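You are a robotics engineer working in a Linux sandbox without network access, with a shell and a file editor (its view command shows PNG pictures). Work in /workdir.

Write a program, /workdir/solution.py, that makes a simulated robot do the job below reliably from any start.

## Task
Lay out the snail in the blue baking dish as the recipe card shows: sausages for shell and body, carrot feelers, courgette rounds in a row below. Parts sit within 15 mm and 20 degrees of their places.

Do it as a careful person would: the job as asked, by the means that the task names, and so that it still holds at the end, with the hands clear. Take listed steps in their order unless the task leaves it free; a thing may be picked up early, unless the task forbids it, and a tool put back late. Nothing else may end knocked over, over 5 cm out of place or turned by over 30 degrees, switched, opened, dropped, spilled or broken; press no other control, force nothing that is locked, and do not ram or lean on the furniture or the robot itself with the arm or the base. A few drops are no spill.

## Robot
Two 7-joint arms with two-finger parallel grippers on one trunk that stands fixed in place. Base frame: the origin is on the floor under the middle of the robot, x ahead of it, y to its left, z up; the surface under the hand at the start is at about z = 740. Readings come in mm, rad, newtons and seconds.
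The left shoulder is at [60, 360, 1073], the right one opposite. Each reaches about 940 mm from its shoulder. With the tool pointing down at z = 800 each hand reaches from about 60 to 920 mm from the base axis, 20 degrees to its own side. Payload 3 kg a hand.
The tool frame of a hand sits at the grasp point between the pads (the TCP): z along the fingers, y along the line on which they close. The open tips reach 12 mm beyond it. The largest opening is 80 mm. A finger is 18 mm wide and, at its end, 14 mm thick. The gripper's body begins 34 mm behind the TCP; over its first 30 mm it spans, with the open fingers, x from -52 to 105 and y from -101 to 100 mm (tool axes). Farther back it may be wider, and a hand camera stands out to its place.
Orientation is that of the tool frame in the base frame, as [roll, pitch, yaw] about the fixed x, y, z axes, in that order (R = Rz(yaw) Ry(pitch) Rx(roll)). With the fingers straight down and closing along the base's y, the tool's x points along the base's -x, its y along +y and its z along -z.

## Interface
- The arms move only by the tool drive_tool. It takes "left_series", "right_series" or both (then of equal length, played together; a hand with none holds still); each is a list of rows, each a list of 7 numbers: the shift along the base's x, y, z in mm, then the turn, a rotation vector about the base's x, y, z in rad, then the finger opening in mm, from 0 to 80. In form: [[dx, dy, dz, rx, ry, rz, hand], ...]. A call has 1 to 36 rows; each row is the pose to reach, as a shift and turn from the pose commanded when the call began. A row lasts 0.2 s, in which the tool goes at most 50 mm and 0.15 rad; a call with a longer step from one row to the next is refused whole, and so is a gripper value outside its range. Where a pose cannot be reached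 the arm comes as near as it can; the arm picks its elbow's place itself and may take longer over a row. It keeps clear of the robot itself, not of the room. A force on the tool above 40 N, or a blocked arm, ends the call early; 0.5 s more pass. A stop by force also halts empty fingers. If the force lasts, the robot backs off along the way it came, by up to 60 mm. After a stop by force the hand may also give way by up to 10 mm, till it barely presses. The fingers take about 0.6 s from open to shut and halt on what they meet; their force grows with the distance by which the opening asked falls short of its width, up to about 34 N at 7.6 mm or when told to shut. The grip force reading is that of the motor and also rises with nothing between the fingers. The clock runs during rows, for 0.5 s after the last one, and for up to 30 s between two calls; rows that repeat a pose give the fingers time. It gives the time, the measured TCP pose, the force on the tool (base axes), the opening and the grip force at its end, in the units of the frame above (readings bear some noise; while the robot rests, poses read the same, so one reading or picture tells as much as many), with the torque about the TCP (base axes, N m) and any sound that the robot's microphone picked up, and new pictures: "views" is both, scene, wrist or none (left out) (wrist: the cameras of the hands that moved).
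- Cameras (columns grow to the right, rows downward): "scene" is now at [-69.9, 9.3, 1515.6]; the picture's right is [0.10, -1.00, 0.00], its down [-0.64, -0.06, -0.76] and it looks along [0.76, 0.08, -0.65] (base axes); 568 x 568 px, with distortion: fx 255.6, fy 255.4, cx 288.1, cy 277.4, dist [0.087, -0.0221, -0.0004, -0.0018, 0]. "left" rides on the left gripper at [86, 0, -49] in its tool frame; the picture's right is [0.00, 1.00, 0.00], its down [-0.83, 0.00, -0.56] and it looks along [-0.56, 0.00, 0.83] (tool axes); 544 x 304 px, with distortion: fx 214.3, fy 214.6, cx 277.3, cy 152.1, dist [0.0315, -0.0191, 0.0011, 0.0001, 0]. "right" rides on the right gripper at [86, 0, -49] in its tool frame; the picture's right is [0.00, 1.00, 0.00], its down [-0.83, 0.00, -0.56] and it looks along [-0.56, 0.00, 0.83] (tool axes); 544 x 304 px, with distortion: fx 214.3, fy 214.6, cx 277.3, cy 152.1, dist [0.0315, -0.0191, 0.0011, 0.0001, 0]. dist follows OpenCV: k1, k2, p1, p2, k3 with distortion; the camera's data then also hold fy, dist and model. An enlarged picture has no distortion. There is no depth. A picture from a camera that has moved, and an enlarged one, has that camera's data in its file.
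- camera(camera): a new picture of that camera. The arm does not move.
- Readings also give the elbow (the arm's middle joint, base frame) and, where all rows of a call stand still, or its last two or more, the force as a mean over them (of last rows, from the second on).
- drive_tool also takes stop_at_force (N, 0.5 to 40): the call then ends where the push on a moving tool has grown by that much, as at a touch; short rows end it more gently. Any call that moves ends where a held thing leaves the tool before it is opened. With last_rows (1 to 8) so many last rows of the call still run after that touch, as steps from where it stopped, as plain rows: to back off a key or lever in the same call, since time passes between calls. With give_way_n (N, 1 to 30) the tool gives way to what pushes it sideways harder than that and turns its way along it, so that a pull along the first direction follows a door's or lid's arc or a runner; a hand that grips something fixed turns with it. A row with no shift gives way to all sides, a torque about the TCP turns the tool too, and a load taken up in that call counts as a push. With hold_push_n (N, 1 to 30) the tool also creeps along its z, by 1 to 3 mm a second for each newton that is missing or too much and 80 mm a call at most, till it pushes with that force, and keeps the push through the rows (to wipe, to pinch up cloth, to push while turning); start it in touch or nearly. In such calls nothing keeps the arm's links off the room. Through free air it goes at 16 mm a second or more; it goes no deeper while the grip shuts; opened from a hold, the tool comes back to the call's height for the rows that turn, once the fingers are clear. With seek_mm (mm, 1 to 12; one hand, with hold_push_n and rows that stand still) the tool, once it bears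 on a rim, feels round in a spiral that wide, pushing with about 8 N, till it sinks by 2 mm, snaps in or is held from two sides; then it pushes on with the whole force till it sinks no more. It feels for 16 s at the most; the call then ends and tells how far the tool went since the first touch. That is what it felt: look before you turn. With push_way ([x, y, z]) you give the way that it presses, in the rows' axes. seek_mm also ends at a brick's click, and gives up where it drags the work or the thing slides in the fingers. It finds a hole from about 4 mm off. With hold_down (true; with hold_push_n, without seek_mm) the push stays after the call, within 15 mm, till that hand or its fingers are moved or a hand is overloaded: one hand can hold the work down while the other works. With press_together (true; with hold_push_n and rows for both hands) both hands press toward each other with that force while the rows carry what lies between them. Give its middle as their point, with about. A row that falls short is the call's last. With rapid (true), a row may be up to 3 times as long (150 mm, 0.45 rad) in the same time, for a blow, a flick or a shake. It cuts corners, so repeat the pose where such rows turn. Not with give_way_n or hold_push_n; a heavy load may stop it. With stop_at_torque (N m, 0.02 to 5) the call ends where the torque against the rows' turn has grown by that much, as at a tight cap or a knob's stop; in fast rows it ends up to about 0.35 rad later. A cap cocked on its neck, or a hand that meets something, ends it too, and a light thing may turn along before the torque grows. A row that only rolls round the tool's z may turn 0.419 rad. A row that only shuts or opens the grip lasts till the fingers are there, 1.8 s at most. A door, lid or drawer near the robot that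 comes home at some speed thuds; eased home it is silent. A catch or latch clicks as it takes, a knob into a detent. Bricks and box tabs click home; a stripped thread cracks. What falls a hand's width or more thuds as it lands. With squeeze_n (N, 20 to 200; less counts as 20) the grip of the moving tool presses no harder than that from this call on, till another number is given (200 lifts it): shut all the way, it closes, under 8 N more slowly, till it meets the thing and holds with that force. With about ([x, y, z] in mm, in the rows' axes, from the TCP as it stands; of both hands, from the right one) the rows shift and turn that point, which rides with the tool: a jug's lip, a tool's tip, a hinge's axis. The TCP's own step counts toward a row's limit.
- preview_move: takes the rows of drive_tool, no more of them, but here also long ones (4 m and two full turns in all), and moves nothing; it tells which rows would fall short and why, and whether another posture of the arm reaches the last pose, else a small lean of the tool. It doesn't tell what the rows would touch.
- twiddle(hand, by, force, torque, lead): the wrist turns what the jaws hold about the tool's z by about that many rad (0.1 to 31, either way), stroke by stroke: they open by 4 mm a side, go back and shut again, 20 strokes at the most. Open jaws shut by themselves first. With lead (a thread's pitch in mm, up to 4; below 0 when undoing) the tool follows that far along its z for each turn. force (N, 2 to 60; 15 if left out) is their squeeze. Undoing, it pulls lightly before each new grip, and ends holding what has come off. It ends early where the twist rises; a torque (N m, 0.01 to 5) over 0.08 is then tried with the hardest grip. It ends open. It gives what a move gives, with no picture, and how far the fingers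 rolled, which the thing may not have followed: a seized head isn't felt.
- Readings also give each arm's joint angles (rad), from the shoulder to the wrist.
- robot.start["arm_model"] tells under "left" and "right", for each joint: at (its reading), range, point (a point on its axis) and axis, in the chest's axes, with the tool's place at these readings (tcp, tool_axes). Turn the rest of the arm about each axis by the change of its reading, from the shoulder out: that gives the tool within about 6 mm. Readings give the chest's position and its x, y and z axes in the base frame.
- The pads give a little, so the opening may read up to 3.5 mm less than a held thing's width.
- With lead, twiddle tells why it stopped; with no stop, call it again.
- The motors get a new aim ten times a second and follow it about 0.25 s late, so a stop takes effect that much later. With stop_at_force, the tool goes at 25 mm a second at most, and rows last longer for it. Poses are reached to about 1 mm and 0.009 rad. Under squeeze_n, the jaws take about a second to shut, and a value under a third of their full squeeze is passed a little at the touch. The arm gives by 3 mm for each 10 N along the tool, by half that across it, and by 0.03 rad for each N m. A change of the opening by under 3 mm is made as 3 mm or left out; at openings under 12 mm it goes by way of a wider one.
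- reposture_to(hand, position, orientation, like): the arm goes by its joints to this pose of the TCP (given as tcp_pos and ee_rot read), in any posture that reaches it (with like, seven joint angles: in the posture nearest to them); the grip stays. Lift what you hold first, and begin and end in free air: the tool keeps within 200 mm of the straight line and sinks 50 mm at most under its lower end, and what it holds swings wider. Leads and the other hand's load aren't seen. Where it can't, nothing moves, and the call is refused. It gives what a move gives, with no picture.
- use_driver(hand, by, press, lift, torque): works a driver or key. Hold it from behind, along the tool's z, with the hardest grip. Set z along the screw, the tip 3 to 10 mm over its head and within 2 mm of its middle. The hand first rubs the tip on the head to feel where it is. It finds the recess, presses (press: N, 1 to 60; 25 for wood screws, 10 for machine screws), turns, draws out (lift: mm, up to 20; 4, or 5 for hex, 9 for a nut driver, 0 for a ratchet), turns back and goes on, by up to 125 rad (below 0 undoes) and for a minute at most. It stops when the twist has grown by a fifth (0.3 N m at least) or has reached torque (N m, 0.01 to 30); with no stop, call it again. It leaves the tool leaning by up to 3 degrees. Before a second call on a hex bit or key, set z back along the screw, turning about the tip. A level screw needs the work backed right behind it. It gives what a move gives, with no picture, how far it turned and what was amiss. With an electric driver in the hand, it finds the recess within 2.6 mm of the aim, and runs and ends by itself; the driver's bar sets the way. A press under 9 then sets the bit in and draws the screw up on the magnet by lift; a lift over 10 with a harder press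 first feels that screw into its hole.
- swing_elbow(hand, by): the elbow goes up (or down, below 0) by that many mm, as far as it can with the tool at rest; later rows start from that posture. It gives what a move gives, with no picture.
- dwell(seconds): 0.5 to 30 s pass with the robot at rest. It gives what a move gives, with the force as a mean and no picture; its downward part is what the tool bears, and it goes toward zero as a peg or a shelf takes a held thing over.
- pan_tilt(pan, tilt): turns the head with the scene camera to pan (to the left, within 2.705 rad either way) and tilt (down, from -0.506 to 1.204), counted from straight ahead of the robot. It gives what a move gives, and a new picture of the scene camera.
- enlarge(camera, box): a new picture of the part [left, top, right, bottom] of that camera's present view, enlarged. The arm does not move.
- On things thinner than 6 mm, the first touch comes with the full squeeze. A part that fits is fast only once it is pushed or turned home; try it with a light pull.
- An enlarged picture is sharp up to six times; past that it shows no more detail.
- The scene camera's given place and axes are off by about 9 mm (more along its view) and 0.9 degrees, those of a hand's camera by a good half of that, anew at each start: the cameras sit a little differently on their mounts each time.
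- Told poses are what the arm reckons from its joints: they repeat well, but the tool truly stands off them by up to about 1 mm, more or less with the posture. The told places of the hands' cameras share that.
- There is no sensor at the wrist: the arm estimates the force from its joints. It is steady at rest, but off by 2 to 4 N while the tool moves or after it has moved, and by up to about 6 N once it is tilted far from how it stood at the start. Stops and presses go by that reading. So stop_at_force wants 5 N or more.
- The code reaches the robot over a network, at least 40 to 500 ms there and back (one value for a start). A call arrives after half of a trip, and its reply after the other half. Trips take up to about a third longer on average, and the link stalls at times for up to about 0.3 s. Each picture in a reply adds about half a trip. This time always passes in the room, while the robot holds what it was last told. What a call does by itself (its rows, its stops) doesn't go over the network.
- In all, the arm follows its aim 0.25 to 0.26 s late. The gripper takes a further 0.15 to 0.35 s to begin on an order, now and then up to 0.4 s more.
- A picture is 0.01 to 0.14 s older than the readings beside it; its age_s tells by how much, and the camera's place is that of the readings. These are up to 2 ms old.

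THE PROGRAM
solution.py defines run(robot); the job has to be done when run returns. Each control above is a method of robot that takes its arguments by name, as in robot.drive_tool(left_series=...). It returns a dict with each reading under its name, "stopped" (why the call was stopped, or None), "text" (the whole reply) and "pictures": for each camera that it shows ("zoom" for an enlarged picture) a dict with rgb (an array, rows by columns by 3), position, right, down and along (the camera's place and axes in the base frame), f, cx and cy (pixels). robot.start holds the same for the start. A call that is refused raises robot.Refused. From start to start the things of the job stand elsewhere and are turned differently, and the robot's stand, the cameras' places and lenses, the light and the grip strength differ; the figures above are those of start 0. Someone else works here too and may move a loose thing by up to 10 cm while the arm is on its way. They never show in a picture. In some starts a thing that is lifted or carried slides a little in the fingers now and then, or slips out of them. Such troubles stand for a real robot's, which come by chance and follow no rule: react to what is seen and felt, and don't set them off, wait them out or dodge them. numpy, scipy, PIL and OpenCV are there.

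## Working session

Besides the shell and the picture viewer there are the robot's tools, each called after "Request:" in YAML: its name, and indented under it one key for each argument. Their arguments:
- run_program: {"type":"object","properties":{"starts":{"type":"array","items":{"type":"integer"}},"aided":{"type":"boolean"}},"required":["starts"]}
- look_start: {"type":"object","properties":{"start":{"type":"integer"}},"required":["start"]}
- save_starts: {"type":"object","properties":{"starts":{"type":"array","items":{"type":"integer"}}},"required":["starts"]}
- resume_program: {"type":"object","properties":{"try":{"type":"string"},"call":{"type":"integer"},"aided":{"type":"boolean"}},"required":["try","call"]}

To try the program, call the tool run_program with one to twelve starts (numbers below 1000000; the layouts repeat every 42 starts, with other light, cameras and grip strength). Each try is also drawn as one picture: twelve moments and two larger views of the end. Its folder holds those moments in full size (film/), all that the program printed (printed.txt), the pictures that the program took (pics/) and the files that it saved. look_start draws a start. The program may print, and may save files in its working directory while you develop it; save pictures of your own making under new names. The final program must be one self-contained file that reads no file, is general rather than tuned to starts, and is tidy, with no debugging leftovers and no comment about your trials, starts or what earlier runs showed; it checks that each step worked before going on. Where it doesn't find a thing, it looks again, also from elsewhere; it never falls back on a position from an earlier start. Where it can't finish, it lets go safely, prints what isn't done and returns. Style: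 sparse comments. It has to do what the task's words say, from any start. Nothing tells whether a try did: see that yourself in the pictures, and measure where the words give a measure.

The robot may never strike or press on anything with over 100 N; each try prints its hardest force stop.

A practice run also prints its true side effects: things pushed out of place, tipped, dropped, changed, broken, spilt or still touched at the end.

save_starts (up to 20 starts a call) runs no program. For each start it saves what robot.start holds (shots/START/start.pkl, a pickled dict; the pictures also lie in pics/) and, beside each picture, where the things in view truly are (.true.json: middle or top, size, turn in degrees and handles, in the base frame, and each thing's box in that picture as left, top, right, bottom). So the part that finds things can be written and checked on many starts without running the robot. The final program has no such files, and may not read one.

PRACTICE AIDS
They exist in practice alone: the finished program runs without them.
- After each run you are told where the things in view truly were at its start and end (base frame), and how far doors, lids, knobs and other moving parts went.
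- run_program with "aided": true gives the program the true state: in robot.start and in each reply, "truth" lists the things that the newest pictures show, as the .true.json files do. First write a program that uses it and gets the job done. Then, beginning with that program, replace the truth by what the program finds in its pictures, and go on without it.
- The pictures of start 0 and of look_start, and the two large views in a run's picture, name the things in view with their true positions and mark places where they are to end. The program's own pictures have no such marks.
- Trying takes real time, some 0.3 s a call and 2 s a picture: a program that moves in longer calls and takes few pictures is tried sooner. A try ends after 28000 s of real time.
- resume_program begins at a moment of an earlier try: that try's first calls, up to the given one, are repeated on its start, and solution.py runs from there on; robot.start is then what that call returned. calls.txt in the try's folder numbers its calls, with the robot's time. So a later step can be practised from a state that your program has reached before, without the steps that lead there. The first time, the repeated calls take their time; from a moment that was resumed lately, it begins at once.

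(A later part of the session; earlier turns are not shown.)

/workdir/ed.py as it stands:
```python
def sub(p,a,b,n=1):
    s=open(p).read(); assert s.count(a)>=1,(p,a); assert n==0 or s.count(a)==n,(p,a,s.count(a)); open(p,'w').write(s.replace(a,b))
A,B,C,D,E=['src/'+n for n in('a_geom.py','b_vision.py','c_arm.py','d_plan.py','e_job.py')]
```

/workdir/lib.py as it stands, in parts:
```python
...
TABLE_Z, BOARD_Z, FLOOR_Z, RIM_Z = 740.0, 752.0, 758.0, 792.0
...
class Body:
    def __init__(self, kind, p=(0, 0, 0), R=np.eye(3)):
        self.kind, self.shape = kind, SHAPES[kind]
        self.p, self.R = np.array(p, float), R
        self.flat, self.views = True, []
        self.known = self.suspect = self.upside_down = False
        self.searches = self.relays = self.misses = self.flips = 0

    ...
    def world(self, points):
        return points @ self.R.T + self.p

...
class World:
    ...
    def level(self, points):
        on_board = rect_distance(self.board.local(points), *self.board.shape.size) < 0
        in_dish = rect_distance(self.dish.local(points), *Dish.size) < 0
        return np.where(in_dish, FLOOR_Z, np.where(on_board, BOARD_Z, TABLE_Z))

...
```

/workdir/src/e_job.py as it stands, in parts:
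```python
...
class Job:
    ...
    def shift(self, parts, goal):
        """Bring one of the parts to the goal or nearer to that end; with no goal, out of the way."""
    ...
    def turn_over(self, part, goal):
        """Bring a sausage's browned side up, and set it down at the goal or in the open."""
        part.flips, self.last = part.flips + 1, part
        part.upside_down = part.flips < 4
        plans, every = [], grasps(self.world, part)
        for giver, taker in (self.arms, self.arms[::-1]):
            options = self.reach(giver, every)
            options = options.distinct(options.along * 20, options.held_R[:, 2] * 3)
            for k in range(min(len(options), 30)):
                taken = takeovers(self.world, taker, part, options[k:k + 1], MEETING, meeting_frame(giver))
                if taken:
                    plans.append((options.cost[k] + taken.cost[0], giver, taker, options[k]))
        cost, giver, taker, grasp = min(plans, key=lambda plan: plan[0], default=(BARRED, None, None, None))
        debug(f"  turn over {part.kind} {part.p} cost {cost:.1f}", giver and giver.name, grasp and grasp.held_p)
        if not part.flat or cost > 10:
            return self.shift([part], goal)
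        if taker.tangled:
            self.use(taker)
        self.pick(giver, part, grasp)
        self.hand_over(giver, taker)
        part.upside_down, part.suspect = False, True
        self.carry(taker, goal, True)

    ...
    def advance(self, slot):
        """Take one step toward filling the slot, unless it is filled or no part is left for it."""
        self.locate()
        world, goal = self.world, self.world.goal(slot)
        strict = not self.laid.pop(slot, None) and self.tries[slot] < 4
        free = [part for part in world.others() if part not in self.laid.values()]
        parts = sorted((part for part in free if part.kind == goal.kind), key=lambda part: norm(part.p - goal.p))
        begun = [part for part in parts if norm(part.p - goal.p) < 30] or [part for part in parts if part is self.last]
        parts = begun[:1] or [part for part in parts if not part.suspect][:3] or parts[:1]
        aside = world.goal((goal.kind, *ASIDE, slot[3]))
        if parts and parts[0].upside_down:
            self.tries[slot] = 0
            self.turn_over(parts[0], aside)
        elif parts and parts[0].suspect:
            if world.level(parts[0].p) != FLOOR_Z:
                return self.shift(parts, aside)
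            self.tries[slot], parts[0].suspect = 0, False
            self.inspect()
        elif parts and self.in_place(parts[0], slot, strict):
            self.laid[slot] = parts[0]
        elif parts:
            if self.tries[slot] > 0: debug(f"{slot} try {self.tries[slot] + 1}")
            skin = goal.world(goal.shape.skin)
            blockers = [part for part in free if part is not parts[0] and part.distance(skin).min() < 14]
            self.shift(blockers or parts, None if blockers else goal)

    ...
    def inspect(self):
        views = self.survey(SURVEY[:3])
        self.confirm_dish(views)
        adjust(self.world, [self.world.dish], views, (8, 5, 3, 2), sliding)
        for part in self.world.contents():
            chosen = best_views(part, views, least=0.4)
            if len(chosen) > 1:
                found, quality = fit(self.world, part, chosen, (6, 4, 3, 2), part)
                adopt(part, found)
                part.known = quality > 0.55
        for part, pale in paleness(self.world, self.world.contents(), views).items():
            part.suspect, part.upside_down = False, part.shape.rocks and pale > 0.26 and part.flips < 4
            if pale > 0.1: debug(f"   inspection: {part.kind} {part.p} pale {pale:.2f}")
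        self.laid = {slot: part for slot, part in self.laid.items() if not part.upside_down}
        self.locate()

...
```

```bash
cd /workdir; export OMP_NUM_THREADS=1; python - <<'EOF'
from ed import *
sub(E,'''            part.suspect, part.upside_down = False, part.shape.rocks and pale > 0.26 and part.flips < 4
''','''            part.tone, paler = pale, pale > max(0.3, part.other_tone - 0.15)
            part.suspect = part.upside_down = paler and part.shape.rocks and part.flips < 4
''')
sub(E,'''        part.upside_down, part.suspect = False, True
''','''        part.upside_down, part.other_tone = False, part.tone
''')
sub(E,'''            if world.level(parts[0].p) != FLOOR_Z:
                return self.shift(parts, aside)
            self.tries[slot], parts[0].suspect = 0, False
''','''            if world.level(parts[0].p) != FLOOR_Z and self.tries[slot] < 5:
                return self.shift(parts, aside)
            self.tries[slot], parts[0].relays, parts[0].suspect = 0, 0, False
''')
sub(A,'''        self.flat, self.views = True, []
''','''        self.flat, self.views, self.tone, self.other_tone = True, [], 0.0, 0.0
''')
EOF
./build.sh; sed -n '/def advance/,/def work/p' src/e_job.py
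```

```text
    def advance(self, slot):
        """Take one step toward filling the slot, unless it is filled or no part is left for it."""
        self.locate()
        world, goal = self.world, self.world.goal(slot)
        strict = not self.laid.pop(slot, None) and self.tries[slot] < 4
        free = [part for part in world.others() if part not in self.laid.values()]
        parts = sorted((part for part in free if part.kind == goal.kind), key=lambda part: norm(part.p - goal.p))
        begun = [part for part in parts if norm(part.p - goal.p) < 30] or [part for part in parts if part is self.last]
        parts = begun[:1] or [part for part in parts if not part.suspect][:3] or parts[:1]
        aside = world.goal((goal.kind, *ASIDE, slot[3]))
        if parts and parts[0].upside_down:
            self.tries[slot] = 0
            self.turn_over(parts[0], aside)
        elif parts and parts[0].suspect:
            if world.level(parts[0].p) != FLOOR_Z and self.tries[slot] < 5:
                return self.shift(parts, aside)
            self.tries[slot], parts[0].relays, parts[0].suspect = 0, 0, False
            self.inspect()
        elif parts and self.in_place(parts[0], slot, strict):
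            self.laid[slot] = parts[0]
        elif parts:
            if self.tries[slot] > 0: debug(f"{slot} try {self.tries[slot] + 1}")
            skin = goal.world(goal.shape.skin)
            blockers = [part for part in free if part is not parts[0] and part.distance(skin).min() < 14]
            self.shift(blockers or parts, None if blockers else goal)

    def fill(self, slot):
        while self.tries[slot] < 14 and self.troubles < 40:
            if not self.attempt(self.advance, slot):
                self.recover()
            if slot in self.laid or all(part.kind != slot[0] or part.searches >= 3 or part in self.laid.values()
                                        for part in self.world.parts):
                return
            self.tries[slot] += 1

    def missing(self, slots=SLOTS):
        return [slot for slot in slots if slot not in self.laid or not self.in_place(self.laid[slot], slot)]

    def inspect(self):
        views = self.survey(SURVEY[:3])
        self.confirm_dish(views)
        adjust(self.world, [self.world.dish], views, (8, 5, 3, 2), sliding)
        for part in self.world.contents():
            chosen = best_views(part, views, least=0.4)
            if len(chosen) > 1:
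                found, quality = fit(self.world, part, chosen, (6, 4, 3, 2), part)
                adopt(part, found)
                part.known = quality > 0.55
        for part, pale in paleness(self.world, self.world.contents(), views).items():
            part.tone, paler = pale, pale > max(0.3, part.other_tone - 0.15)
            part.suspect = part.upside_down = paler and part.shape.rocks and part.flips < 4
            if pale > 0.1: debug(f"   inspection: {part.kind} {part.p} pale {pale:.2f}")
        self.laid = {slot: part for slot, part in self.laid.items() if not part.upside_down}
        self.locate()

    def work(self):
```

Request:
run_program:
  starts: [62,65,68,72,73,86]

```text
start 62: the program ran to its end; ended at 774 s after 248 calls; force stops 0; side effects: none; picture: runs/045_start62/film.png
truly, at the start (base frame, mm): tight curled sausage middle [484.0, 140.0, 749.0], turned -84.0 degrees; horseshoe sausage middle [794.0, 229.0, 761.0], turned 5.0 degrees; short curved sausage middle [469.0, 211.0, 753.0], turned 146.0 degrees; short curved sausage middle [887.0, 317.0, 749.0], turned -120.0 degrees; long curved sausage middle [736.0, 339.0, 761.0], turned 29.0 degrees; long curved sausage middle [516.0, 348.0, 761.0], turned 174.0 degrees; straight sausage middle [518.0, -402.0, 761.0], turned -156.0 degrees; straight sausage middle [868.0, -437.0, 749.0], turned -74.0 degrees; carrot stick middle [676.0, -270.0, 758.0], turned 51.0 degrees; carrot stick middle [770.0, -376.0, 758.0], turned 114.0 degrees; courgette round middle [735.0, -275.0, 759.0], turned -90.0 degrees; courgette round middle [757.0, -466.0, 756.0], turned 13.0 degrees; courgette round middle [650.0, -420.0, 759.0], turned 105.0 degrees; courgette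 round middle [670.0, -347.0, 759.0], turned 60.0 degrees; courgette round middle [466.0, -151.0, 747.0], turned -179.0 degrees; courgette round middle [493.0, -285.0, 756.0], turned -56.0 degrees
truly, at the end (base frame, mm): tight curled sausage middle [704.0, -7.0, 767.0], turned 175.0 degrees; horseshoe sausage middle [687.0, 34.0, 767.0], turned -2.0 degrees; short curved sausage middle [746.0, -28.0, 767.0], turned -134.0 degrees; short curved sausage middle [665.0, -28.0, 767.0], turned 136.0 degrees; long curved sausage middle [737.0, 56.0, 767.0], turned -46.0 degrees; long curved sausage middle [636.0, 58.0, 767.0], turned 46.0 degrees; straight sausage middle [617.0, -41.0, 767.0], turned -90.0 degrees; straight sausage middle [657.0, -116.0, 767.0], turned 158.0 degrees; carrot stick middle [741.0, -115.0, 764.0], turned 18.0 degrees; carrot stick middle [730.0, -167.0, 764.0], turned -40.0 degrees; courgette round middle [574.0, -28.0, 765.0], turned 33.0 degrees; courgette round middle [574.0, 120.0, 765.0], turned -124.0 degrees; courgette round middle [575.0, 70.0, 765.0], turned -32.0 degrees; courgette round middle [576.0, 21.0, 765.0], turned 92.0 degrees; courgette round middle [574.0, -179.0, 765.0], turned 70.0 degrees; courgette round middle [575.0, -81.0, 765.0], turned 0.0 degrees
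The snail is laid out.

start 65: the program ran to its end; ended at 711 s after 241 calls; force stops 0; side effects: none; picture: runs/045_start65/film.png
truly, at the start (base frame, mm): tight curled sausage middle [457.0, 331.0, 749.0], turned 94.0 degrees; horseshoe sausage middle [740.0, 275.0, 761.0], turned 0.0 degrees; short curved sausage middle [604.0, 387.0, 761.0], turned -88.0 degrees; short curved sausage middle [847.0, 414.0, 758.0], turned 40.0 degrees; long curved sausage middle [696.0, 377.0, 761.0], turned -19.0 degrees; long curved sausage middle [515.0, 466.0, 754.0], turned -163.0 degrees; straight sausage middle [514.0, -335.0, 761.0], turned -107.0 degrees; straight sausage middle [723.0, -373.0, 761.0], turned -143.0 degrees; carrot stick middle [856.0, -375.0, 754.0], turned 2.0 degrees; carrot stick middle [784.0, -245.0, 758.0], turned -90.0 degrees; courgette round middle [735.0, -225.0, 759.0], turned -90.0 degrees; courgette round middle [735.0, -297.0, 759.0], turned -40.0 degrees; courgette round middle [670.0, -225.0, 759.0], turned 10.0 degrees; courgette round middle [856.0, -288.0, 753.0], turned 150.0 degrees; courgette round middle [606.0, -299.0, 759.0], turned 110.0 degrees; courgette round middle [463.0, -162.0, 747.0], turned -107.0 degrees
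truly, at the end (base frame, mm): tight curled sausage middle [705.0, 43.0, 767.0], turned -179.0 degrees; horseshoe sausage middle [688.0, 84.0, 767.0], turned 0.0 degrees; short curved sausage middle [744.0, 19.0, 767.0], turned -135.0 degrees; short curved sausage middle [665.0, 19.0, 767.0], turned 135.0 degrees; long curved sausage middle [738.0, 109.0, 767.0], turned -45.0 degrees; long curved sausage middle [638.0, 108.0, 767.0], turned 46.0 degrees; straight sausage middle [620.0, 6.0, 767.0], turned -90.0 degrees; straight sausage middle [658.0, -68.0, 767.0], turned 158.0 degrees; carrot stick middle [731.0, -118.0, 764.0], turned -40.0 degrees; carrot stick middle [741.0, -67.0, 764.0], turned 18.0 degrees; courgette round middle [577.0, 19.0, 765.0], turned -78.0 degrees; courgette round middle [577.0, 119.0, 765.0], turned -38.0 degrees; courgette round middle [578.0, -31.0, 765.0], turned 27.0 degrees; courgette round middle [576.0, 169.0, 765.0], turned 102.0 degrees; courgette round middle [577.0, 69.0, 765.0], turned -167.0 degrees; courgette round middle [577.0, -81.0, 765.0], turned -166.0 degrees
The snail is laid out.

start 68: the program ran to its end; ended at 1034 s after 300 calls; force stops 0; side effects: none; picture: runs/045_start68/film.png
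truly, at the start (base frame, mm): tight curled sausage middle [511.0, 358.0, 749.0], turned 126.0 degrees; horseshoe sausage middle [790.0, 325.0, 761.0], turned 0.0 degrees; short curved sausage middle [508.0, 162.0, 749.0], turned 149.0 degrees; short curved sausage middle [760.0, 437.0, 761.0], turned 151.0 degrees; long curved sausage middle [899.0, 427.0, 755.0], turned -91.0 degrees; long curved sausage middle [585.0, 469.0, 761.0], turned -27.0 degrees; straight sausage middle [570.0, -300.0, 761.0], turned 26.0 degrees; straight sausage middle [823.0, -343.0, 761.0], turned 131.0 degrees; carrot stick middle [897.0, -225.0, 756.0], turned 141.0 degrees; carrot stick middle [850.0, -252.0, 758.0], turned -90.0 degrees; courgette round middle [780.0, -163.0, 759.0], turned -60.0 degrees; courgette round middle [785.0, -247.0, 759.0], turned -40.0 degrees; courgette round middle [713.0, -158.0, 759.0], turned -110.0 degrees; courgette round middle [746.0, -372.0, 754.0], turned 37.0 degrees; courgette round middle [491.0, -180.0, 747.0], turned 156.0 degrees; courgette round middle [680.0, -358.0, 759.0], turned -47.0 degrees
truly, at the end (base frame, mm): tight curled sausage middle [753.0, 95.0, 767.0], turned -178.0 degrees; horseshoe sausage middle [739.0, 136.0, 767.0], turned 4.0 degrees; short curved sausage middle [717.0, 71.0, 767.0], turned 137.0 degrees; short curved sausage middle [793.0, 72.0, 767.0], turned -134.0 degrees; long curved sausage middle [688.0, 159.0, 767.0], turned 45.0 degrees; long curved sausage middle [788.0, 163.0, 767.0], turned -45.0 degrees; straight sausage middle [669.0, 58.0, 767.0], turned 90.0 degrees; straight sausage middle [707.0, -17.0, 767.0], turned -22.0 degrees; carrot stick middle [781.0, -72.0, 764.0], turned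 140.0 degrees; carrot stick middle [791.0, -15.0, 764.0], turned -162.0 degrees; courgette round middle [627.0, 20.0, 765.0], turned -44.0 degrees; courgette round middle [622.0, 123.0, 765.0], turned 152.0 degrees; courgette round middle [626.0, -79.0, 765.0], turned 1.0 degrees; courgette round middle [625.0, 219.0, 765.0], turned 112.0 degrees; courgette round middle [627.0, 70.0, 765.0], turned 168.0 degrees; courgette round middle [626.0, 172.0, 765.0], turned 82.0 degrees
The snail is laid out.

start 72: the program ran to its end; ended at 1766 s after 511 calls; force stops 2, the hardest at 40 N; side effects: none; picture: runs/045_start72/film.png
truly, at the start (base frame, mm): tight curled sausage middle [529.0, 391.0, 754.0], turned 52.0 degrees; horseshoe sausage middle [712.0, 458.0, 757.0], turned 24.0 degrees; short curved sausage middle [493.0, 131.0, 749.0], turned 135.0 degrees; short curved sausage middle [686.0, 323.0, 761.0], turned -35.0 degrees; long curved sausage middle [881.0, 430.0, 761.0], turned -82.0 degrees; long curved sausage middle [620.0, 250.0, 761.0], turned -180.0 degrees; straight sausage middle [598.0, -379.0, 761.0], turned 145.0 degrees; straight sausage middle [834.0, -402.0, 761.0], turned -96.0 degrees; carrot stick middle [901.0, -250.0, 746.0], turned 83.0 degrees; carrot stick middle [877.0, -378.0, 758.0], turned 64.0 degrees; courgette round middle [862.0, -313.0, 759.0], turned -131.0 degrees; courgette round middle [845.0, -210.0, 759.0], turned 13.0 degrees; courgette round middle [720.0, -225.0, 759.0], turned 10.0 degrees; courgette round middle [739.0, -363.0, 759.0], turned 169.0 degrees; courgette round middle [492.0, -144.0, 747.0], turned 136.0 degrees; courgette round middle [514.0, -217.0, 747.0],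 turned 117.0 degrees
truly, at the end (base frame, mm): tight curled sausage middle [753.0, 44.0, 767.0], turned 176.0 degrees; horseshoe sausage middle [740.0, 86.0, 767.0], turned 0.0 degrees; short curved sausage middle [716.0, 21.0, 767.0], turned 135.0 degrees; short curved sausage middle [795.0, 21.0, 767.0], turned -135.0 degrees; long curved sausage middle [881.0, 430.0, 761.0], turned -82.0 degrees; long curved sausage middle [619.0, 251.0, 761.0], turned -180.0 degrees; straight sausage middle [669.0, 9.0, 767.0], turned -90.0 degrees; straight sausage middle [709.0, -66.0, 767.0], turned 158.0 degrees; carrot stick middle [783.0, -116.0, 764.0], turned -40.0 degrees; carrot stick middle [792.0, -65.0, 764.0], turned 18.0 degrees; courgette round middle [629.0, 122.0, 765.0], turned 89.0 degrees; courgette round middle [627.0, 72.0, 765.0], turned 161.0 degrees; courgette round middle [629.0, -30.0, 765.0], turned 75.0 degrees; courgette round middle [627.0, 170.0, 765.0], turned -96.0 degrees; courgette round middle [627.0, -80.0, 765.0], turned 148.0 degrees; courgette round middle [623.0, 23.0, 765.0], turned 96.0 degrees
Trouble: something seems to have moved.
Trouble: the right hand didn't get there: it fell short.
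Trouble: the fingers met something above the long.
Trouble: the fingers met something above the long.
Trouble: the fingers met something above the long.
Trouble: the fingers met something above the long.
Trouble: the fingers met something above the long.
Trouble: the fingers met something above the long.
Trouble: the fingers met something above the long.
Trouble: the fingers met something above the long.
Trouble: the fingers met something above the long.
Trouble: the fingers met something above the long.
Trouble: the fingers met something above the long.
Trouble: the fingers met something above the long.
Trouble: the fingers met something above the long.
Trouble: the fingers met something above the long.
Trouble: the fingers met something above the long.
Trouble: the fingers met something above the long.
Trouble: the fingers met something above the long.
Trouble: the fingers met something above the long.
Trouble: the fingers met something above the long.
Trouble: the fingers met something above the long.
Trouble: the fingers met something above the long.
Not done: the long -85 mm right of and 63 mm above the dish's middle.
Not done: the long -85 mm right of and -28 mm above the dish's middle.

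start 73: the program ran to its end; ended at 830 s after 256 calls; force stops 0; side effects: none; picture: runs/045_start73/film.png
truly, at the start (base frame, mm): tight curled sausage middle [606.0, 364.0, 761.0], turned 48.0 degrees; horseshoe sausage middle [797.0, 328.0, 761.0], turned 162.0 degrees; short curved sausage middle [460.0, 334.0, 749.0], turned 147.0 degrees; short curved sausage middle [696.0, 503.0, 758.0], turned -106.0 degrees; long curved sausage middle [663.0, 296.0, 761.0], turned 179.0 degrees; long curved sausage middle [601.0, 512.0, 754.0], turned 178.0 degrees; straight sausage middle [524.0, -265.0, 761.0], turned -97.0 degrees; straight sausage middle [740.0, -322.0, 761.0], turned 0.0 degrees; carrot stick middle [728.0, -169.0, 758.0], turned 164.0 degrees; carrot stick middle [675.0, -373.0, 746.0], turned -7.0 degrees; courgette round middle [849.0, -350.0, 755.0], turned -88.0 degrees; courgette round middle [741.0, -221.0, 759.0], turned 178.0 degrees; courgette round middle [817.0, -240.0, 759.0], turned 83.0 degrees; courgette round middle [670.0, -247.0, 759.0], turned 60.0 degrees; courgette round middle [486.0, -42.0, 754.0], turned 143.0 degrees; courgette round middle [605.0, -247.0, 759.0], turned 160.0 degrees
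truly, at the end (base frame, mm): tight curled sausage middle [701.0, 92.0, 767.0], turned 179.0 degrees; horseshoe sausage middle [689.0, 134.0, 767.0], turned 0.0 degrees; short curved sausage middle [661.0, 69.0, 767.0], turned 134.0 degrees; short curved sausage middle [744.0, 71.0, 767.0], turned -134.0 degrees; long curved sausage middle [641.0, 161.0, 767.0], turned 42.0 degrees; long curved sausage middle [738.0, 159.0, 767.0], turned -45.0 degrees; straight sausage middle [620.0, 57.0, 767.0], turned -90.0 degrees; straight sausage middle [659.0, -16.0, 767.0], turned -22.0 degrees; carrot stick middle [743.0, -16.0, 764.0], turned 18.0 degrees; carrot stick middle [735.0, -69.0, 764.0], turned -39.0 degrees; courgette round middle [575.0, 219.0, 765.0], turned -122.0 degrees; courgette round middle [576.0, 71.0, 765.0], turned -89.0 degrees; courgette round middle [578.0, 119.0, 765.0], turned 176.0 degrees; courgette round middle [577.0, 21.0, 765.0], turned -20.0 degrees; courgette round middle [575.0, -80.0, 765.0], turned -140.0 degrees; courgette round middle [573.0, -30.0, 765.0], turned -13.0 degrees
The snail is laid out.

start 86: the program ran to its end; ended at 670 s after 230 calls; force stops 0; side effects: none; picture: runs/045_start86/film.png
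truly, at the start (base frame, mm): tight curled sausage middle [472.0, 236.0, 749.0], turned -47.0 degrees; horseshoe sausage middle [708.0, 317.0, 761.0], turned -4.0 degrees; short curved sausage middle [628.0, 498.0, 761.0], turned -125.0 degrees; short curved sausage middle [807.0, 458.0, 761.0], turned 24.0 degrees; long curved sausage middle [714.0, 418.0, 761.0], turned -112.0 degrees; long curved sausage middle [449.0, 329.0, 749.0], turned 98.0 degrees; straight sausage middle [572.0, -304.0, 761.0], turned -168.0 degrees; straight sausage middle [716.0, -375.0, 757.0], turned 129.0 degrees; carrot stick middle [800.0, -172.0, 758.0], turned -90.0 degrees; carrot stick middle [830.0, -337.0, 758.0], turned 8.0 degrees; courgette round middle [757.0, -277.0, 759.0], turned -104.0 degrees; courgette round middle [856.0, -206.0, 753.0], turned 147.0 degrees; courgette round middle [848.0, -294.0, 755.0], turned -91.0 degrees; courgette round middle [698.0, -261.0, 759.0], turned 120.0 degrees; courgette round middle [622.0, -162.0, 759.0], turned 22.0 degrees; courgette round middle [605.0, -247.0, 759.0], turned 160.0 degrees
truly, at the end (base frame, mm): tight curled sausage middle [705.0, 94.0, 767.0], turned 179.0 degrees; horseshoe sausage middle [690.0, 134.0, 767.0], turned 7.0 degrees; short curved sausage middle [665.0, 70.0, 767.0], turned 135.0 degrees; short curved sausage middle [745.0, 71.0, 767.0], turned -134.0 degrees; long curved sausage middle [739.0, 161.0, 767.0], turned -45.0 degrees; long curved sausage middle [640.0, 159.0, 767.0], turned 45.0 degrees; straight sausage middle [620.0, 59.0, 767.0], turned -90.0 degrees; straight sausage middle [659.0, -15.0, 767.0], turned 158.0 degrees; carrot stick middle [740.0, -16.0, 764.0], turned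 -162.0 degrees; carrot stick middle [732.0, -67.0, 764.0], turned 140.0 degrees; courgette round middle [576.0, 120.0, 765.0], turned -103.0 degrees; courgette round middle [577.0, 170.0, 765.0], turned 5.0 degrees; courgette round middle [575.0, 220.0, 765.0], turned 10.0 degrees; courgette round middle [577.0, 70.0, 765.0], turned 141.0 degrees; courgette round middle [576.0, -79.0, 765.0], turned 134.0 degrees; courgette round middle [577.0, 22.0, 765.0], turned 48.0 degrees
The snail is laid out.
```

```bash
cd /workdir; cut -c1-170 runs/045_start72/debug.txt | sed -n '1,90p'
```

```text
[19]    survey: tight [531.7 389.  756.6] pale 0.35
[19]    survey: short [494.3 132.6 749. ] pale 0.72
[19]   right takes round [ 590.7 -223.9  759. ] tilt 0 cost 0.8 direct True lean 14
[27]   right takes round [ 492.9 -143.8  747. ] tilt 0 cost 0.6 direct True lean 7
[34]   right takes round [ 720.1 -224.3  759. ] tilt 0 cost 0.6 direct True lean 7
[41]   right takes round [ 514.9 -217.   747. ] tilt 0 cost 0.5 direct True lean 0
[48]   right takes round [ 845.7 -209.   759. ] tilt 0 cost 1.0 direct True lean 14
[56]   right takes round [ 862.9 -312.3  759. ] tilt 0 cost 0.7 direct True lean 7
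[64]   right takes round [ 739.9 -362.4  759. ] tilt 0 cost 0.8 direct True lean 14
[79]   left takes horseshoe [712.5 459.7 756.5] tilt 24 cost 0.8 direct True lean 18
[83]    held 0.76 [-0.2  0.   0.9] [ 0.  -5.4  0. ] 18.8
[84]    set-down stop [1.1 0.6 2.1] 
[86]   left takes tight [531.7 389.  756.6] tilt 15 cost 2.5 direct True lean 12
[87]    track tight [531.7 389.  756.6] known False 0.0 0.00
[87] !! Trouble: something seems to have moved.
[90]   left takes tight [529.  391.3 754.8] tilt 60 cost 2.7 direct False lean 6
[93]    relay costs [2.1 2.2 2.2 2.2 2.2 2.2]
[97]    track tight [701.4 -20.1 767. ] known False 0.0 0.00
[110]    inspection: tight [697.6 -13.  770. ] pale 0.53
[110]   turn over tight [697.6 -13.  770. ] cost 3.0 left [-0.  -1.8  2.9]
[114]    held 0.66 [0.  0.  0.3] [0.3 3.8 0.1] 19.6
[115]    takeover cost 3.0 width 51.7 [591.6  -7.8 924.4] [4.  0.  6.4]
[119] !! Trouble: the right hand didn't get there: it fell short.
[126]    track tight [601.3 420.2 761. ] known True 6.2 0.07
[128]   turn over tight [599.3 414.4 761. ] cost 2.3 left [ 0.  -1.9  5.9]
[133]    takeover cost 2.3 width 51.7 [595.3 -13.3 925. ] [-4.2  0.   6.9]
[139]    relay costs [0.7 0.7 0.8 0.8 0.8 0.8]
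[143]    untangle right
[149]    untangle left
[154] ('tight', -24.0, 34.8, -90) try 2
[154]   left takes tight [703.5 -19.9 767. ] tilt 0 cost 0.5 direct True lean 0
[161]   left takes long [620.3 251.6 761. ] tilt 0 cost 3.0 direct False lean 7
[163]    stop at [593.3 251.4 773.5] for [593.3 250.3 766.9]
[164] !! Trouble: the fingers met something above the long.
[168] ('long', -85.1, 63.1, 45) try 2
[168]   left takes long [620.4 252.  761. ] tilt 0 cost 3.0 direct False lean 7
[170]    stop at [591.8 251.  774.9] for [592.9 250.8 766.9]
[171] !! Trouble: the fingers met something above the long.
[174] ('long', -85.1, 63.1, 45) try 3
[174]   left takes long [620.3 251.8 761. ] tilt 0 cost 3.0 direct False lean 7
[176]    stop at [592.6 253.1 770.1] for [593.  250.8 766.9]
[177] !! Trouble: the fingers met something above the long.
[180] ('long', -85.1, 63.1, 45) try 4
[180]   drag long [620.3 252.  761. ] -179 now 0.4 cost 1.0 by [0. 0. 0.] 0
[189] ('long', -85.1, 63.1, 45) try 5
[189]   left takes long [619.9 251.9 761. ] tilt 0 cost 3.0 direct False lean 7
[191]    stop at [591.7 251.5 773.3] for [592.5 250.8 766.9]
[192] !! Trouble: the fingers met something above the long.
[195] ('long', -85.1, 63.1, 45) try 6
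[195]   left takes long [619.9 251.7 761. ] tilt 0 cost 3.0 direct False lean 7
[197]    stop at [593.1 251.8 772.1] for [592.5 250.6 766.9]
[198] !! Trouble: the fingers met something above the long.
[201] ('long', -85.1, 63.1, 45) try 7
[201]   left takes long [619.9 251.8 761. ] tilt 0 cost 3.0 direct False lean 7
[203]    stop at [593.3 252.4 771.5] for [592.6 250.9 766.9]
[204] !! Trouble: the fingers met something above the long.
[207] ('long', -85.1, 63.1, 45) try 8
[207]   drag long [619.8 251.8 761. ] -180 now 0.4 cost 1.0 by [0. 0. 0.] 0
[216] ('long', -85.1, 63.1, 45) try 9
[216]   left takes long [619.8 251.8 761. ] tilt 0 cost 3.0 direct False lean 7
[218]    stop at [592.6 252.2 772.2] for [592.4 250.7 766.9]
[219] !! Trouble: the fingers met something above the long.
[222] ('long', -85.1, 63.1, 45) try 10
[222]   left takes long [620.2 252.  761. ] tilt 0 cost 3.0 direct False lean 7
[224]    stop at [593.2 251.7 773.3] for [592.7 250.9 766.9]
[225] !! Trouble: the fingers met something above the long.
[228] ('long', -85.1, 63.1, 45) try 11
[228]   left takes long [620.1 251.6 761. ] tilt 0 cost 3.0 direct False lean 7
[230]    stop at [592.2 251.6 773.2] for [592.6 250.7 766.9]
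[231] !! Trouble: the fingers met something above the long.
[234] ('long', -85.1, 63.1, 45) try 12
[234]   drag long [619.9 251.7 761. ] -180 now 0.4 cost 1.0 by [0. 0. 0.] 0
[243] ('long', -85.1, 63.1, 45) try 13
[243]   left takes long [620.2 251.9 761. ] tilt 0 cost 3.0 direct False lean 7
[245]    stop at [592.1 251.5 773.1] for [592.7 250.9 766.9]
[246] !! Trouble: the fingers met something above the long.
[249] ('long', -85.1, 63.1, 45) try 14
[249]   left takes long [620.3 252.1 761. ] tilt 0 cost 3.0 direct False lean 7
[251]    stop at [593.  251.9 772.9] for [592.9 250.9 766.9]
[252] !! Trouble: the fingers met something above the long.
[255]   left takes long [620.  251.7 761. ] tilt 0 cost 2.5 direct True lean 0
[257]    stop at [593.3 252.4 774.1] for [593.3 250.6 766.9]
[258] !! Trouble: the fingers met something above the long.
[261] ('long', -85.2, -27.5, 135) try 2
[261]   drag long [620.1 251.8 761. ] -179 now 0.4 cost 1.0 by [0. 0. 0.] 0
[270] ('long', -85.2, -27.5, 135) try 3
[270]   left takes long [620.3 251.9 761. ] tilt 0 cost 2.5 direct True lean 0
[272]    stop at [593.5 251.2 776.1] for [593.5 250.5 766.9]
[273] !! Trouble: the fingers met something above the long.
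[276] ('long', -85.2, -27.5, 135) try 4
```

```bash
cd /workdir; wc -l src/*; cat runs/045_start72/debug.txt | sed -n 1,200p | cut -c1-220
```

```text
  349 src/a_geom.py
  448 src/b_vision.py
  154 src/c_arm.py
   17 src/collect.py
  253 src/d_plan.py
  495 src/e_job.py
   54 src/z_dev.py
 1770 total
[19]    survey: tight [531.7 389.  756.6] pale 0.35
[19]    survey: short [494.3 132.6 749. ] pale 0.72
[19]   right takes round [ 590.7 -223.9  759. ] tilt 0 cost 0.8 direct True lean 14
[27]   right takes round [ 492.9 -143.8  747. ] tilt 0 cost 0.6 direct True lean 7
[34]   right takes round [ 720.1 -224.3  759. ] tilt 0 cost 0.6 direct True lean 7
[41]   right takes round [ 514.9 -217.   747. ] tilt 0 cost 0.5 direct True lean 0
[48]   right takes round [ 845.7 -209.   759. ] tilt 0 cost 1.0 direct True lean 14
[56]   right takes round [ 862.9 -312.3  759. ] tilt 0 cost 0.7 direct True lean 7
[64]   right takes round [ 739.9 -362.4  759. ] tilt 0 cost 0.8 direct True lean 14
[79]   left takes horseshoe [712.5 459.7 756.5] tilt 24 cost 0.8 direct True lean 18
[83]    held 0.76 [-0.2  0.   0.9] [ 0.  -5.4  0. ] 18.8
[84]    set-down stop [1.1 0.6 2.1] 
[86]   left takes tight [531.7 389.  756.6] tilt 15 cost 2.5 direct True lean 12
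[87]    track tight [531.7 389.  756.6] known False 0.0 0.00
[87] !! Trouble: something seems to have moved.
[90]   left takes tight [529.  391.3 754.8] tilt 60 cost 2.7 direct False lean 6
[93]    relay costs [2.1 2.2 2.2 2.2 2.2 2.2]
[97]    track tight [701.4 -20.1 767. ] known False 0.0 0.00
[110]    inspection: tight [697.6 -13.  770. ] pale 0.53
[110]   turn over tight [697.6 -13.  770. ] cost 3.0 left [-0.  -1.8  2.9]
[114]    held 0.66 [0.  0.  0.3] [0.3 3.8 0.1] 19.6
[115]    takeover cost 3.0 width 51.7 [591.6  -7.8 924.4] [4.  0.  6.4]
[119] !! Trouble: the right hand didn't get there: it fell short.
[126]    track tight [601.3 420.2 761. ] known True 6.2 0.07
[128]   turn over tight [599.3 414.4 761. ] cost 2.3 left [ 0.  -1.9  5.9]
[133]    takeover cost 2.3 width 51.7 [595.3 -13.3 925. ] [-4.2  0.   6.9]
[139]    relay costs [0.7 0.7 0.8 0.8 0.8 0.8]
[143]    untangle right
[149]    untangle left
[154] ('tight', -24.0, 34.8, -90) try 2
[154]   left takes tight [703.5 -19.9 767. ] tilt 0 cost 0.5 direct True lean 0
[161]   left takes long [620.3 251.6 761. ] tilt 0 cost 3.0 direct False lean 7
[163]    stop at [593.3 251.4 773.5] for [593.3 250.3 766.9]
[164] !! Trouble: the fingers met something above the long.
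[168] ('long', -85.1, 63.1, 45) try 2
[168]   left takes long [620.4 252.  761. ] tilt 0 cost 3.0 direct False lean 7
[170]    stop at [591.8 251.  774.9] for [592.9 250.8 766.9]
[171] !! Trouble: the fingers met something above the long.
[174] ('long', -85.1, 63.1, 45) try 3
[174]   left takes long [620.3 251.8 761. ] tilt 0 cost 3.0 direct False lean 7
[176]    stop at [592.6 253.1 770.1] for [593.  250.8 766.9]
[177] !! Trouble: the fingers met something above the long.
[180] ('long', -85.1, 63.1, 45) try 4
[180]   drag long [620.3 252.  761. ] -179 now 0.4 cost 1.0 by [0. 0. 0.] 0
[189] ('long', -85.1, 63.1, 45) try 5
[189]   left takes long [619.9 251.9 761. ] tilt 0 cost 3.0 direct False lean 7
[191]    stop at [591.7 251.5 773.3] for [592.5 250.8 766.9]
[192] !! Trouble: the fingers met something above the long.
[195] ('long', -85.1, 63.1, 45) try 6
[195]   left takes long [619.9 251.7 761. ] tilt 0 cost 3.0 direct False lean 7
[197]    stop at [593.1 251.8 772.1] for [592.5 250.6 766.9]
[198] !! Trouble: the fingers met something above the long.
[201] ('long', -85.1, 63.1, 45) try 7
[201]   left takes long [619.9 251.8 761. ] tilt 0 cost 3.0 direct False lean 7
[203]    stop at [593.3 252.4 771.5] for [592.6 250.9 766.9]
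[204] !! Trouble: the fingers met something above the long.
[207] ('long', -85.1, 63.1, 45) try 8
[207]   drag long [619.8 251.8 761. ] -180 now 0.4 cost 1.0 by [0. 0. 0.] 0
[216] ('long', -85.1, 63.1, 45) try 9
[216]   left takes long [619.8 251.8 761. ] tilt 0 cost 3.0 direct False lean 7
[218]    stop at [592.6 252.2 772.2] for [592.4 250.7 766.9]
[219] !! Trouble: the fingers met something above the long.
[222] ('long', -85.1, 63.1, 45) try 10
[222]   left takes long [620.2 252.  761. ] tilt 0 cost 3.0 direct False lean 7
[224]    stop at [593.2 251.7 773.3] for [592.7 250.9 766.9]
[225] !! Trouble: the fingers met something above the long.
[228] ('long', -85.1, 63.1, 45) try 11
[228]   left takes long [620.1 251.6 761. ] tilt 0 cost 3.0 direct False lean 7
[230]    stop at [592.2 251.6 773.2] for [592.6 250.7 766.9]
[231] !! Trouble: the fingers met something above the long.
[234] ('long', -85.1, 63.1, 45) try 12
[234]   drag long [619.9 251.7 761. ] -180 now 0.4 cost 1.0 by [0. 0. 0.] 0
[243] ('long', -85.1, 63.1, 45) try 13
[243]   left takes long [620.2 251.9 761. ] tilt 0 cost 3.0 direct False lean 7
[245]    stop at [592.1 251.5 773.1] for [592.7 250.9 766.9]
[246] !! Trouble: the fingers met something above the long.
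[249] ('long', -85.1, 63.1, 45) try 14
[249]   left takes long [620.3 252.1 761. ] tilt 0 cost 3.0 direct False lean 7
[251]    stop at [593.  251.9 772.9] for [592.9 250.9 766.9]
[252] !! Trouble: the fingers met something above the long.
[255]   left takes long [620.  251.7 761. ] tilt 0 cost 2.5 direct True lean 0
[257]    stop at [593.3 252.4 774.1] for [593.3 250.6 766.9]
[258] !! Trouble: the fingers met something above the long.
[261] ('long', -85.2, -27.5, 135) try 2
[261]   drag long [620.1 251.8 761. ] -179 now 0.4 cost 1.0 by [0. 0. 0.] 0
[270] ('long', -85.2, -27.5, 135) try 3
[270]   left takes long [620.3 251.9 761. ] tilt 0 cost 2.5 direct True lean 0
[272]    stop at [593.5 251.2 776.1] for [593.5 250.5 766.9]
[273] !! Trouble: the fingers met something above the long.
[276] ('long', -85.2, -27.5, 135) try 4
[276]   left takes long [620.2 251.8 761. ] tilt 0 cost 2.5 direct True lean 0
[278]    stop at [593.8 250.5 777.4] for [593.4 250.5 766.9]
[279] !! Trouble: the fingers met something above the long.
[282] ('long', -85.2, -27.5, 135) try 5
[282]   left takes long [620.3 251.8 761. ] tilt 0 cost 2.5 direct True lean 0
[284]    stop at [594.3 251.  776.2] for [593.5 250.5 766.9]
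[285] !! Trouble: the fingers met something above the long.
[288] ('long', -85.2, -27.5, 135) try 6
[288]   drag long [620.3 251.9 761. ] -179 now 0.4 cost 1.0 by [0. 0. 0.] 0
[297] ('long', -85.2, -27.5, 135) try 7
[297]   left takes long [620.1 252.1 761. ] tilt 0 cost 2.5 direct True lean 0
[299]    stop at [593.9 252.6 774.3] for [593.4 250.7 766.9]
[300] !! Trouble: the fingers met something above the long.
[303] ('long', -85.2, -27.5, 135) try 8
[303]   left takes long [620.  252.1 761. ] tilt 0 cost 2.5 direct True lean 0
[305]    stop at [593.6 251.  776.3] for [593.2 250.8 766.9]
[306] !! Trouble: the fingers met something above the long.
[309] ('long', -85.2, -27.5, 135) try 9
[309]   left takes long [620.  252.1 761. ] tilt 0 cost 2.5 direct True lean 0
[311]    stop at [593.1 251.1 776.5] for [593.2 250.8 766.9]
[312] !! Trouble: the fingers met something above the long.
[315] ('long', -85.2, -27.5, 135) try 10
[315]   drag long [620.  252.1 761. ] -180 now 0.4 cost 1.0 by [0. 0. 0.] 0
[324] ('long', -85.2, -27.5, 135) try 11
[324]   left takes long [619.7 252.7 761. ] tilt 0 cost 2.5 direct True lean 0
[326]    stop at [593.2 252.3 774.1] for [592.9 251.3 766.9]
[327] !! Trouble: the fingers met something above the long.
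[330] ('long', -85.2, -27.5, 135) try 12
[330]   left takes long [619.7 252.3 761. ] tilt 0 cost 2.5 direct True lean 0
[332]    stop at [593.3 252.3 774.3] for [592.9 251.2 766.9]
[333] !! Trouble: the fingers met something above the long.
[336] ('long', -85.2, -27.5, 135) try 13
[336]   left takes long [619.7 252.5 761. ] tilt 0 cost 2.5 direct True lean 0
[338]    stop at [593.  252.3 773.9] for [592.9 251.3 766.9]
[339] !! Trouble: the fingers met something above the long.
[342] ('long', -85.2, -27.5, 135) try 14
[342]   drag long [619.8 252.5 761. ] -180 now 0.4 cost 1.0 by [0. 0. 0.] 0
[351]   left takes short [686.4 323.6 761. ] tilt 0 cost 2.5 direct False lean 0
[354]    relay costs [3.4 2.8 3.7 3.7 2.9 2.9]
[358] ('short', -4.4, 69.8, -45) try 2
[358]   left takes short [661.9 340.7 761. ] tilt 0 cost 2.8 direct True lean 14
[362]    aim cost 2.2 shift [ 4. -4. -0.]
[365]   right takes short [494.1 132.2 749. ] tilt 0 cost 0.4 direct True lean 0
[383]    inspection: short [746.8 -82.7 767. ] pale 0.67
[383]   turn over short [746.8 -82.7 767. ] cost 4.5 left [-24.5  10.4   8.9]
[388]    takeover cost 3.2 width 19.5 [627.5 -18.5 970.7] [ 24.5 -10.4  10.9]
[398]    untangle right
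[404]    untangle left
[409]    inspection: short [745.4 -84.9 767. ] pale 0.31
[409] ('short', -4.4, -0.5, -135) try 2
[409]   right takes short [745.4 -84.9 767. ] tilt 0 cost 2.8 direct True lean 0
[414]    aim cost 2.5 shift [-4. -4. -0.]
[424] inspection: [('long', -85.1, 63.1, 45), ('long', -85.2, -27.5, 135)]
[432] inspection: [('long', -85.1, 63.1, 45), ('long', -85.2, -27.5, 135)]
[440] inspection: [('long', -85.1, 63.1, 45), ('long', -85.2, -27.5, 135)]
[440]   right takes straight [ 598.6 -378.4  761. ] tilt 0 cost 0.3 direct True lean 0
[448]   right takes straight [ 834.8 -401.7  761. ] tilt 0 cost 0.3 direct True lean 0
[455]   right takes carrot [ 877.7 -377.2  758.5] tilt 0 cost 2.0 direct True lean 9
[462]   drag carrot [ 901.3 -249.3  746.5] 83 now 1000.0 cost 2.1 by [ 10. -40.   0.] 8
[473] ('carrot', 137.3, 61.5, 50) try 2
[473]   right takes carrot [ 911.7 -287.8  746.5] tilt 0 cost 5.2 direct False lean 21
[476]    relay costs [0.6 0.6 0.7 0.7 0.7 0.7]
[480] ('carrot', 137.3, 61.5, 50) try 3
[480]   right takes carrot [ 802.4 -299.7  758.5] tilt 0 cost 0.1 direct True lean 0
[494] inspection: [('long', -85.1, 63.1, 45), ('long', -85.2, -27.5, 135)]
[502] inspection: [('long', -85.1, 63.1, 45), ('long', -85.2, -27.5, 135)]
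[510] inspection: [('long', -85.1, 63.1, 45), ('long', -85.2, -27.5, 135)]
[511] END ro:2/0 ro:2/0 ro:4/0 ro:4/0 ro:2/0 ro:5/0 ro:2/0 ho:2/0 ti:2/5 sh:5/1 sh:5/0 st:2/0 st:1/0 ca:1/0 ca:1/0 DISH 721.2334055273159 21.272332612850303 0.001119614953415532
[511] !! Not done: the long -85 mm right of and 63 mm above the dish's middle.
[511] !! Not done: the long -85 mm right of and -28 mm above the dish's middle.
[511] real 2276 s, cpu 168 s
```

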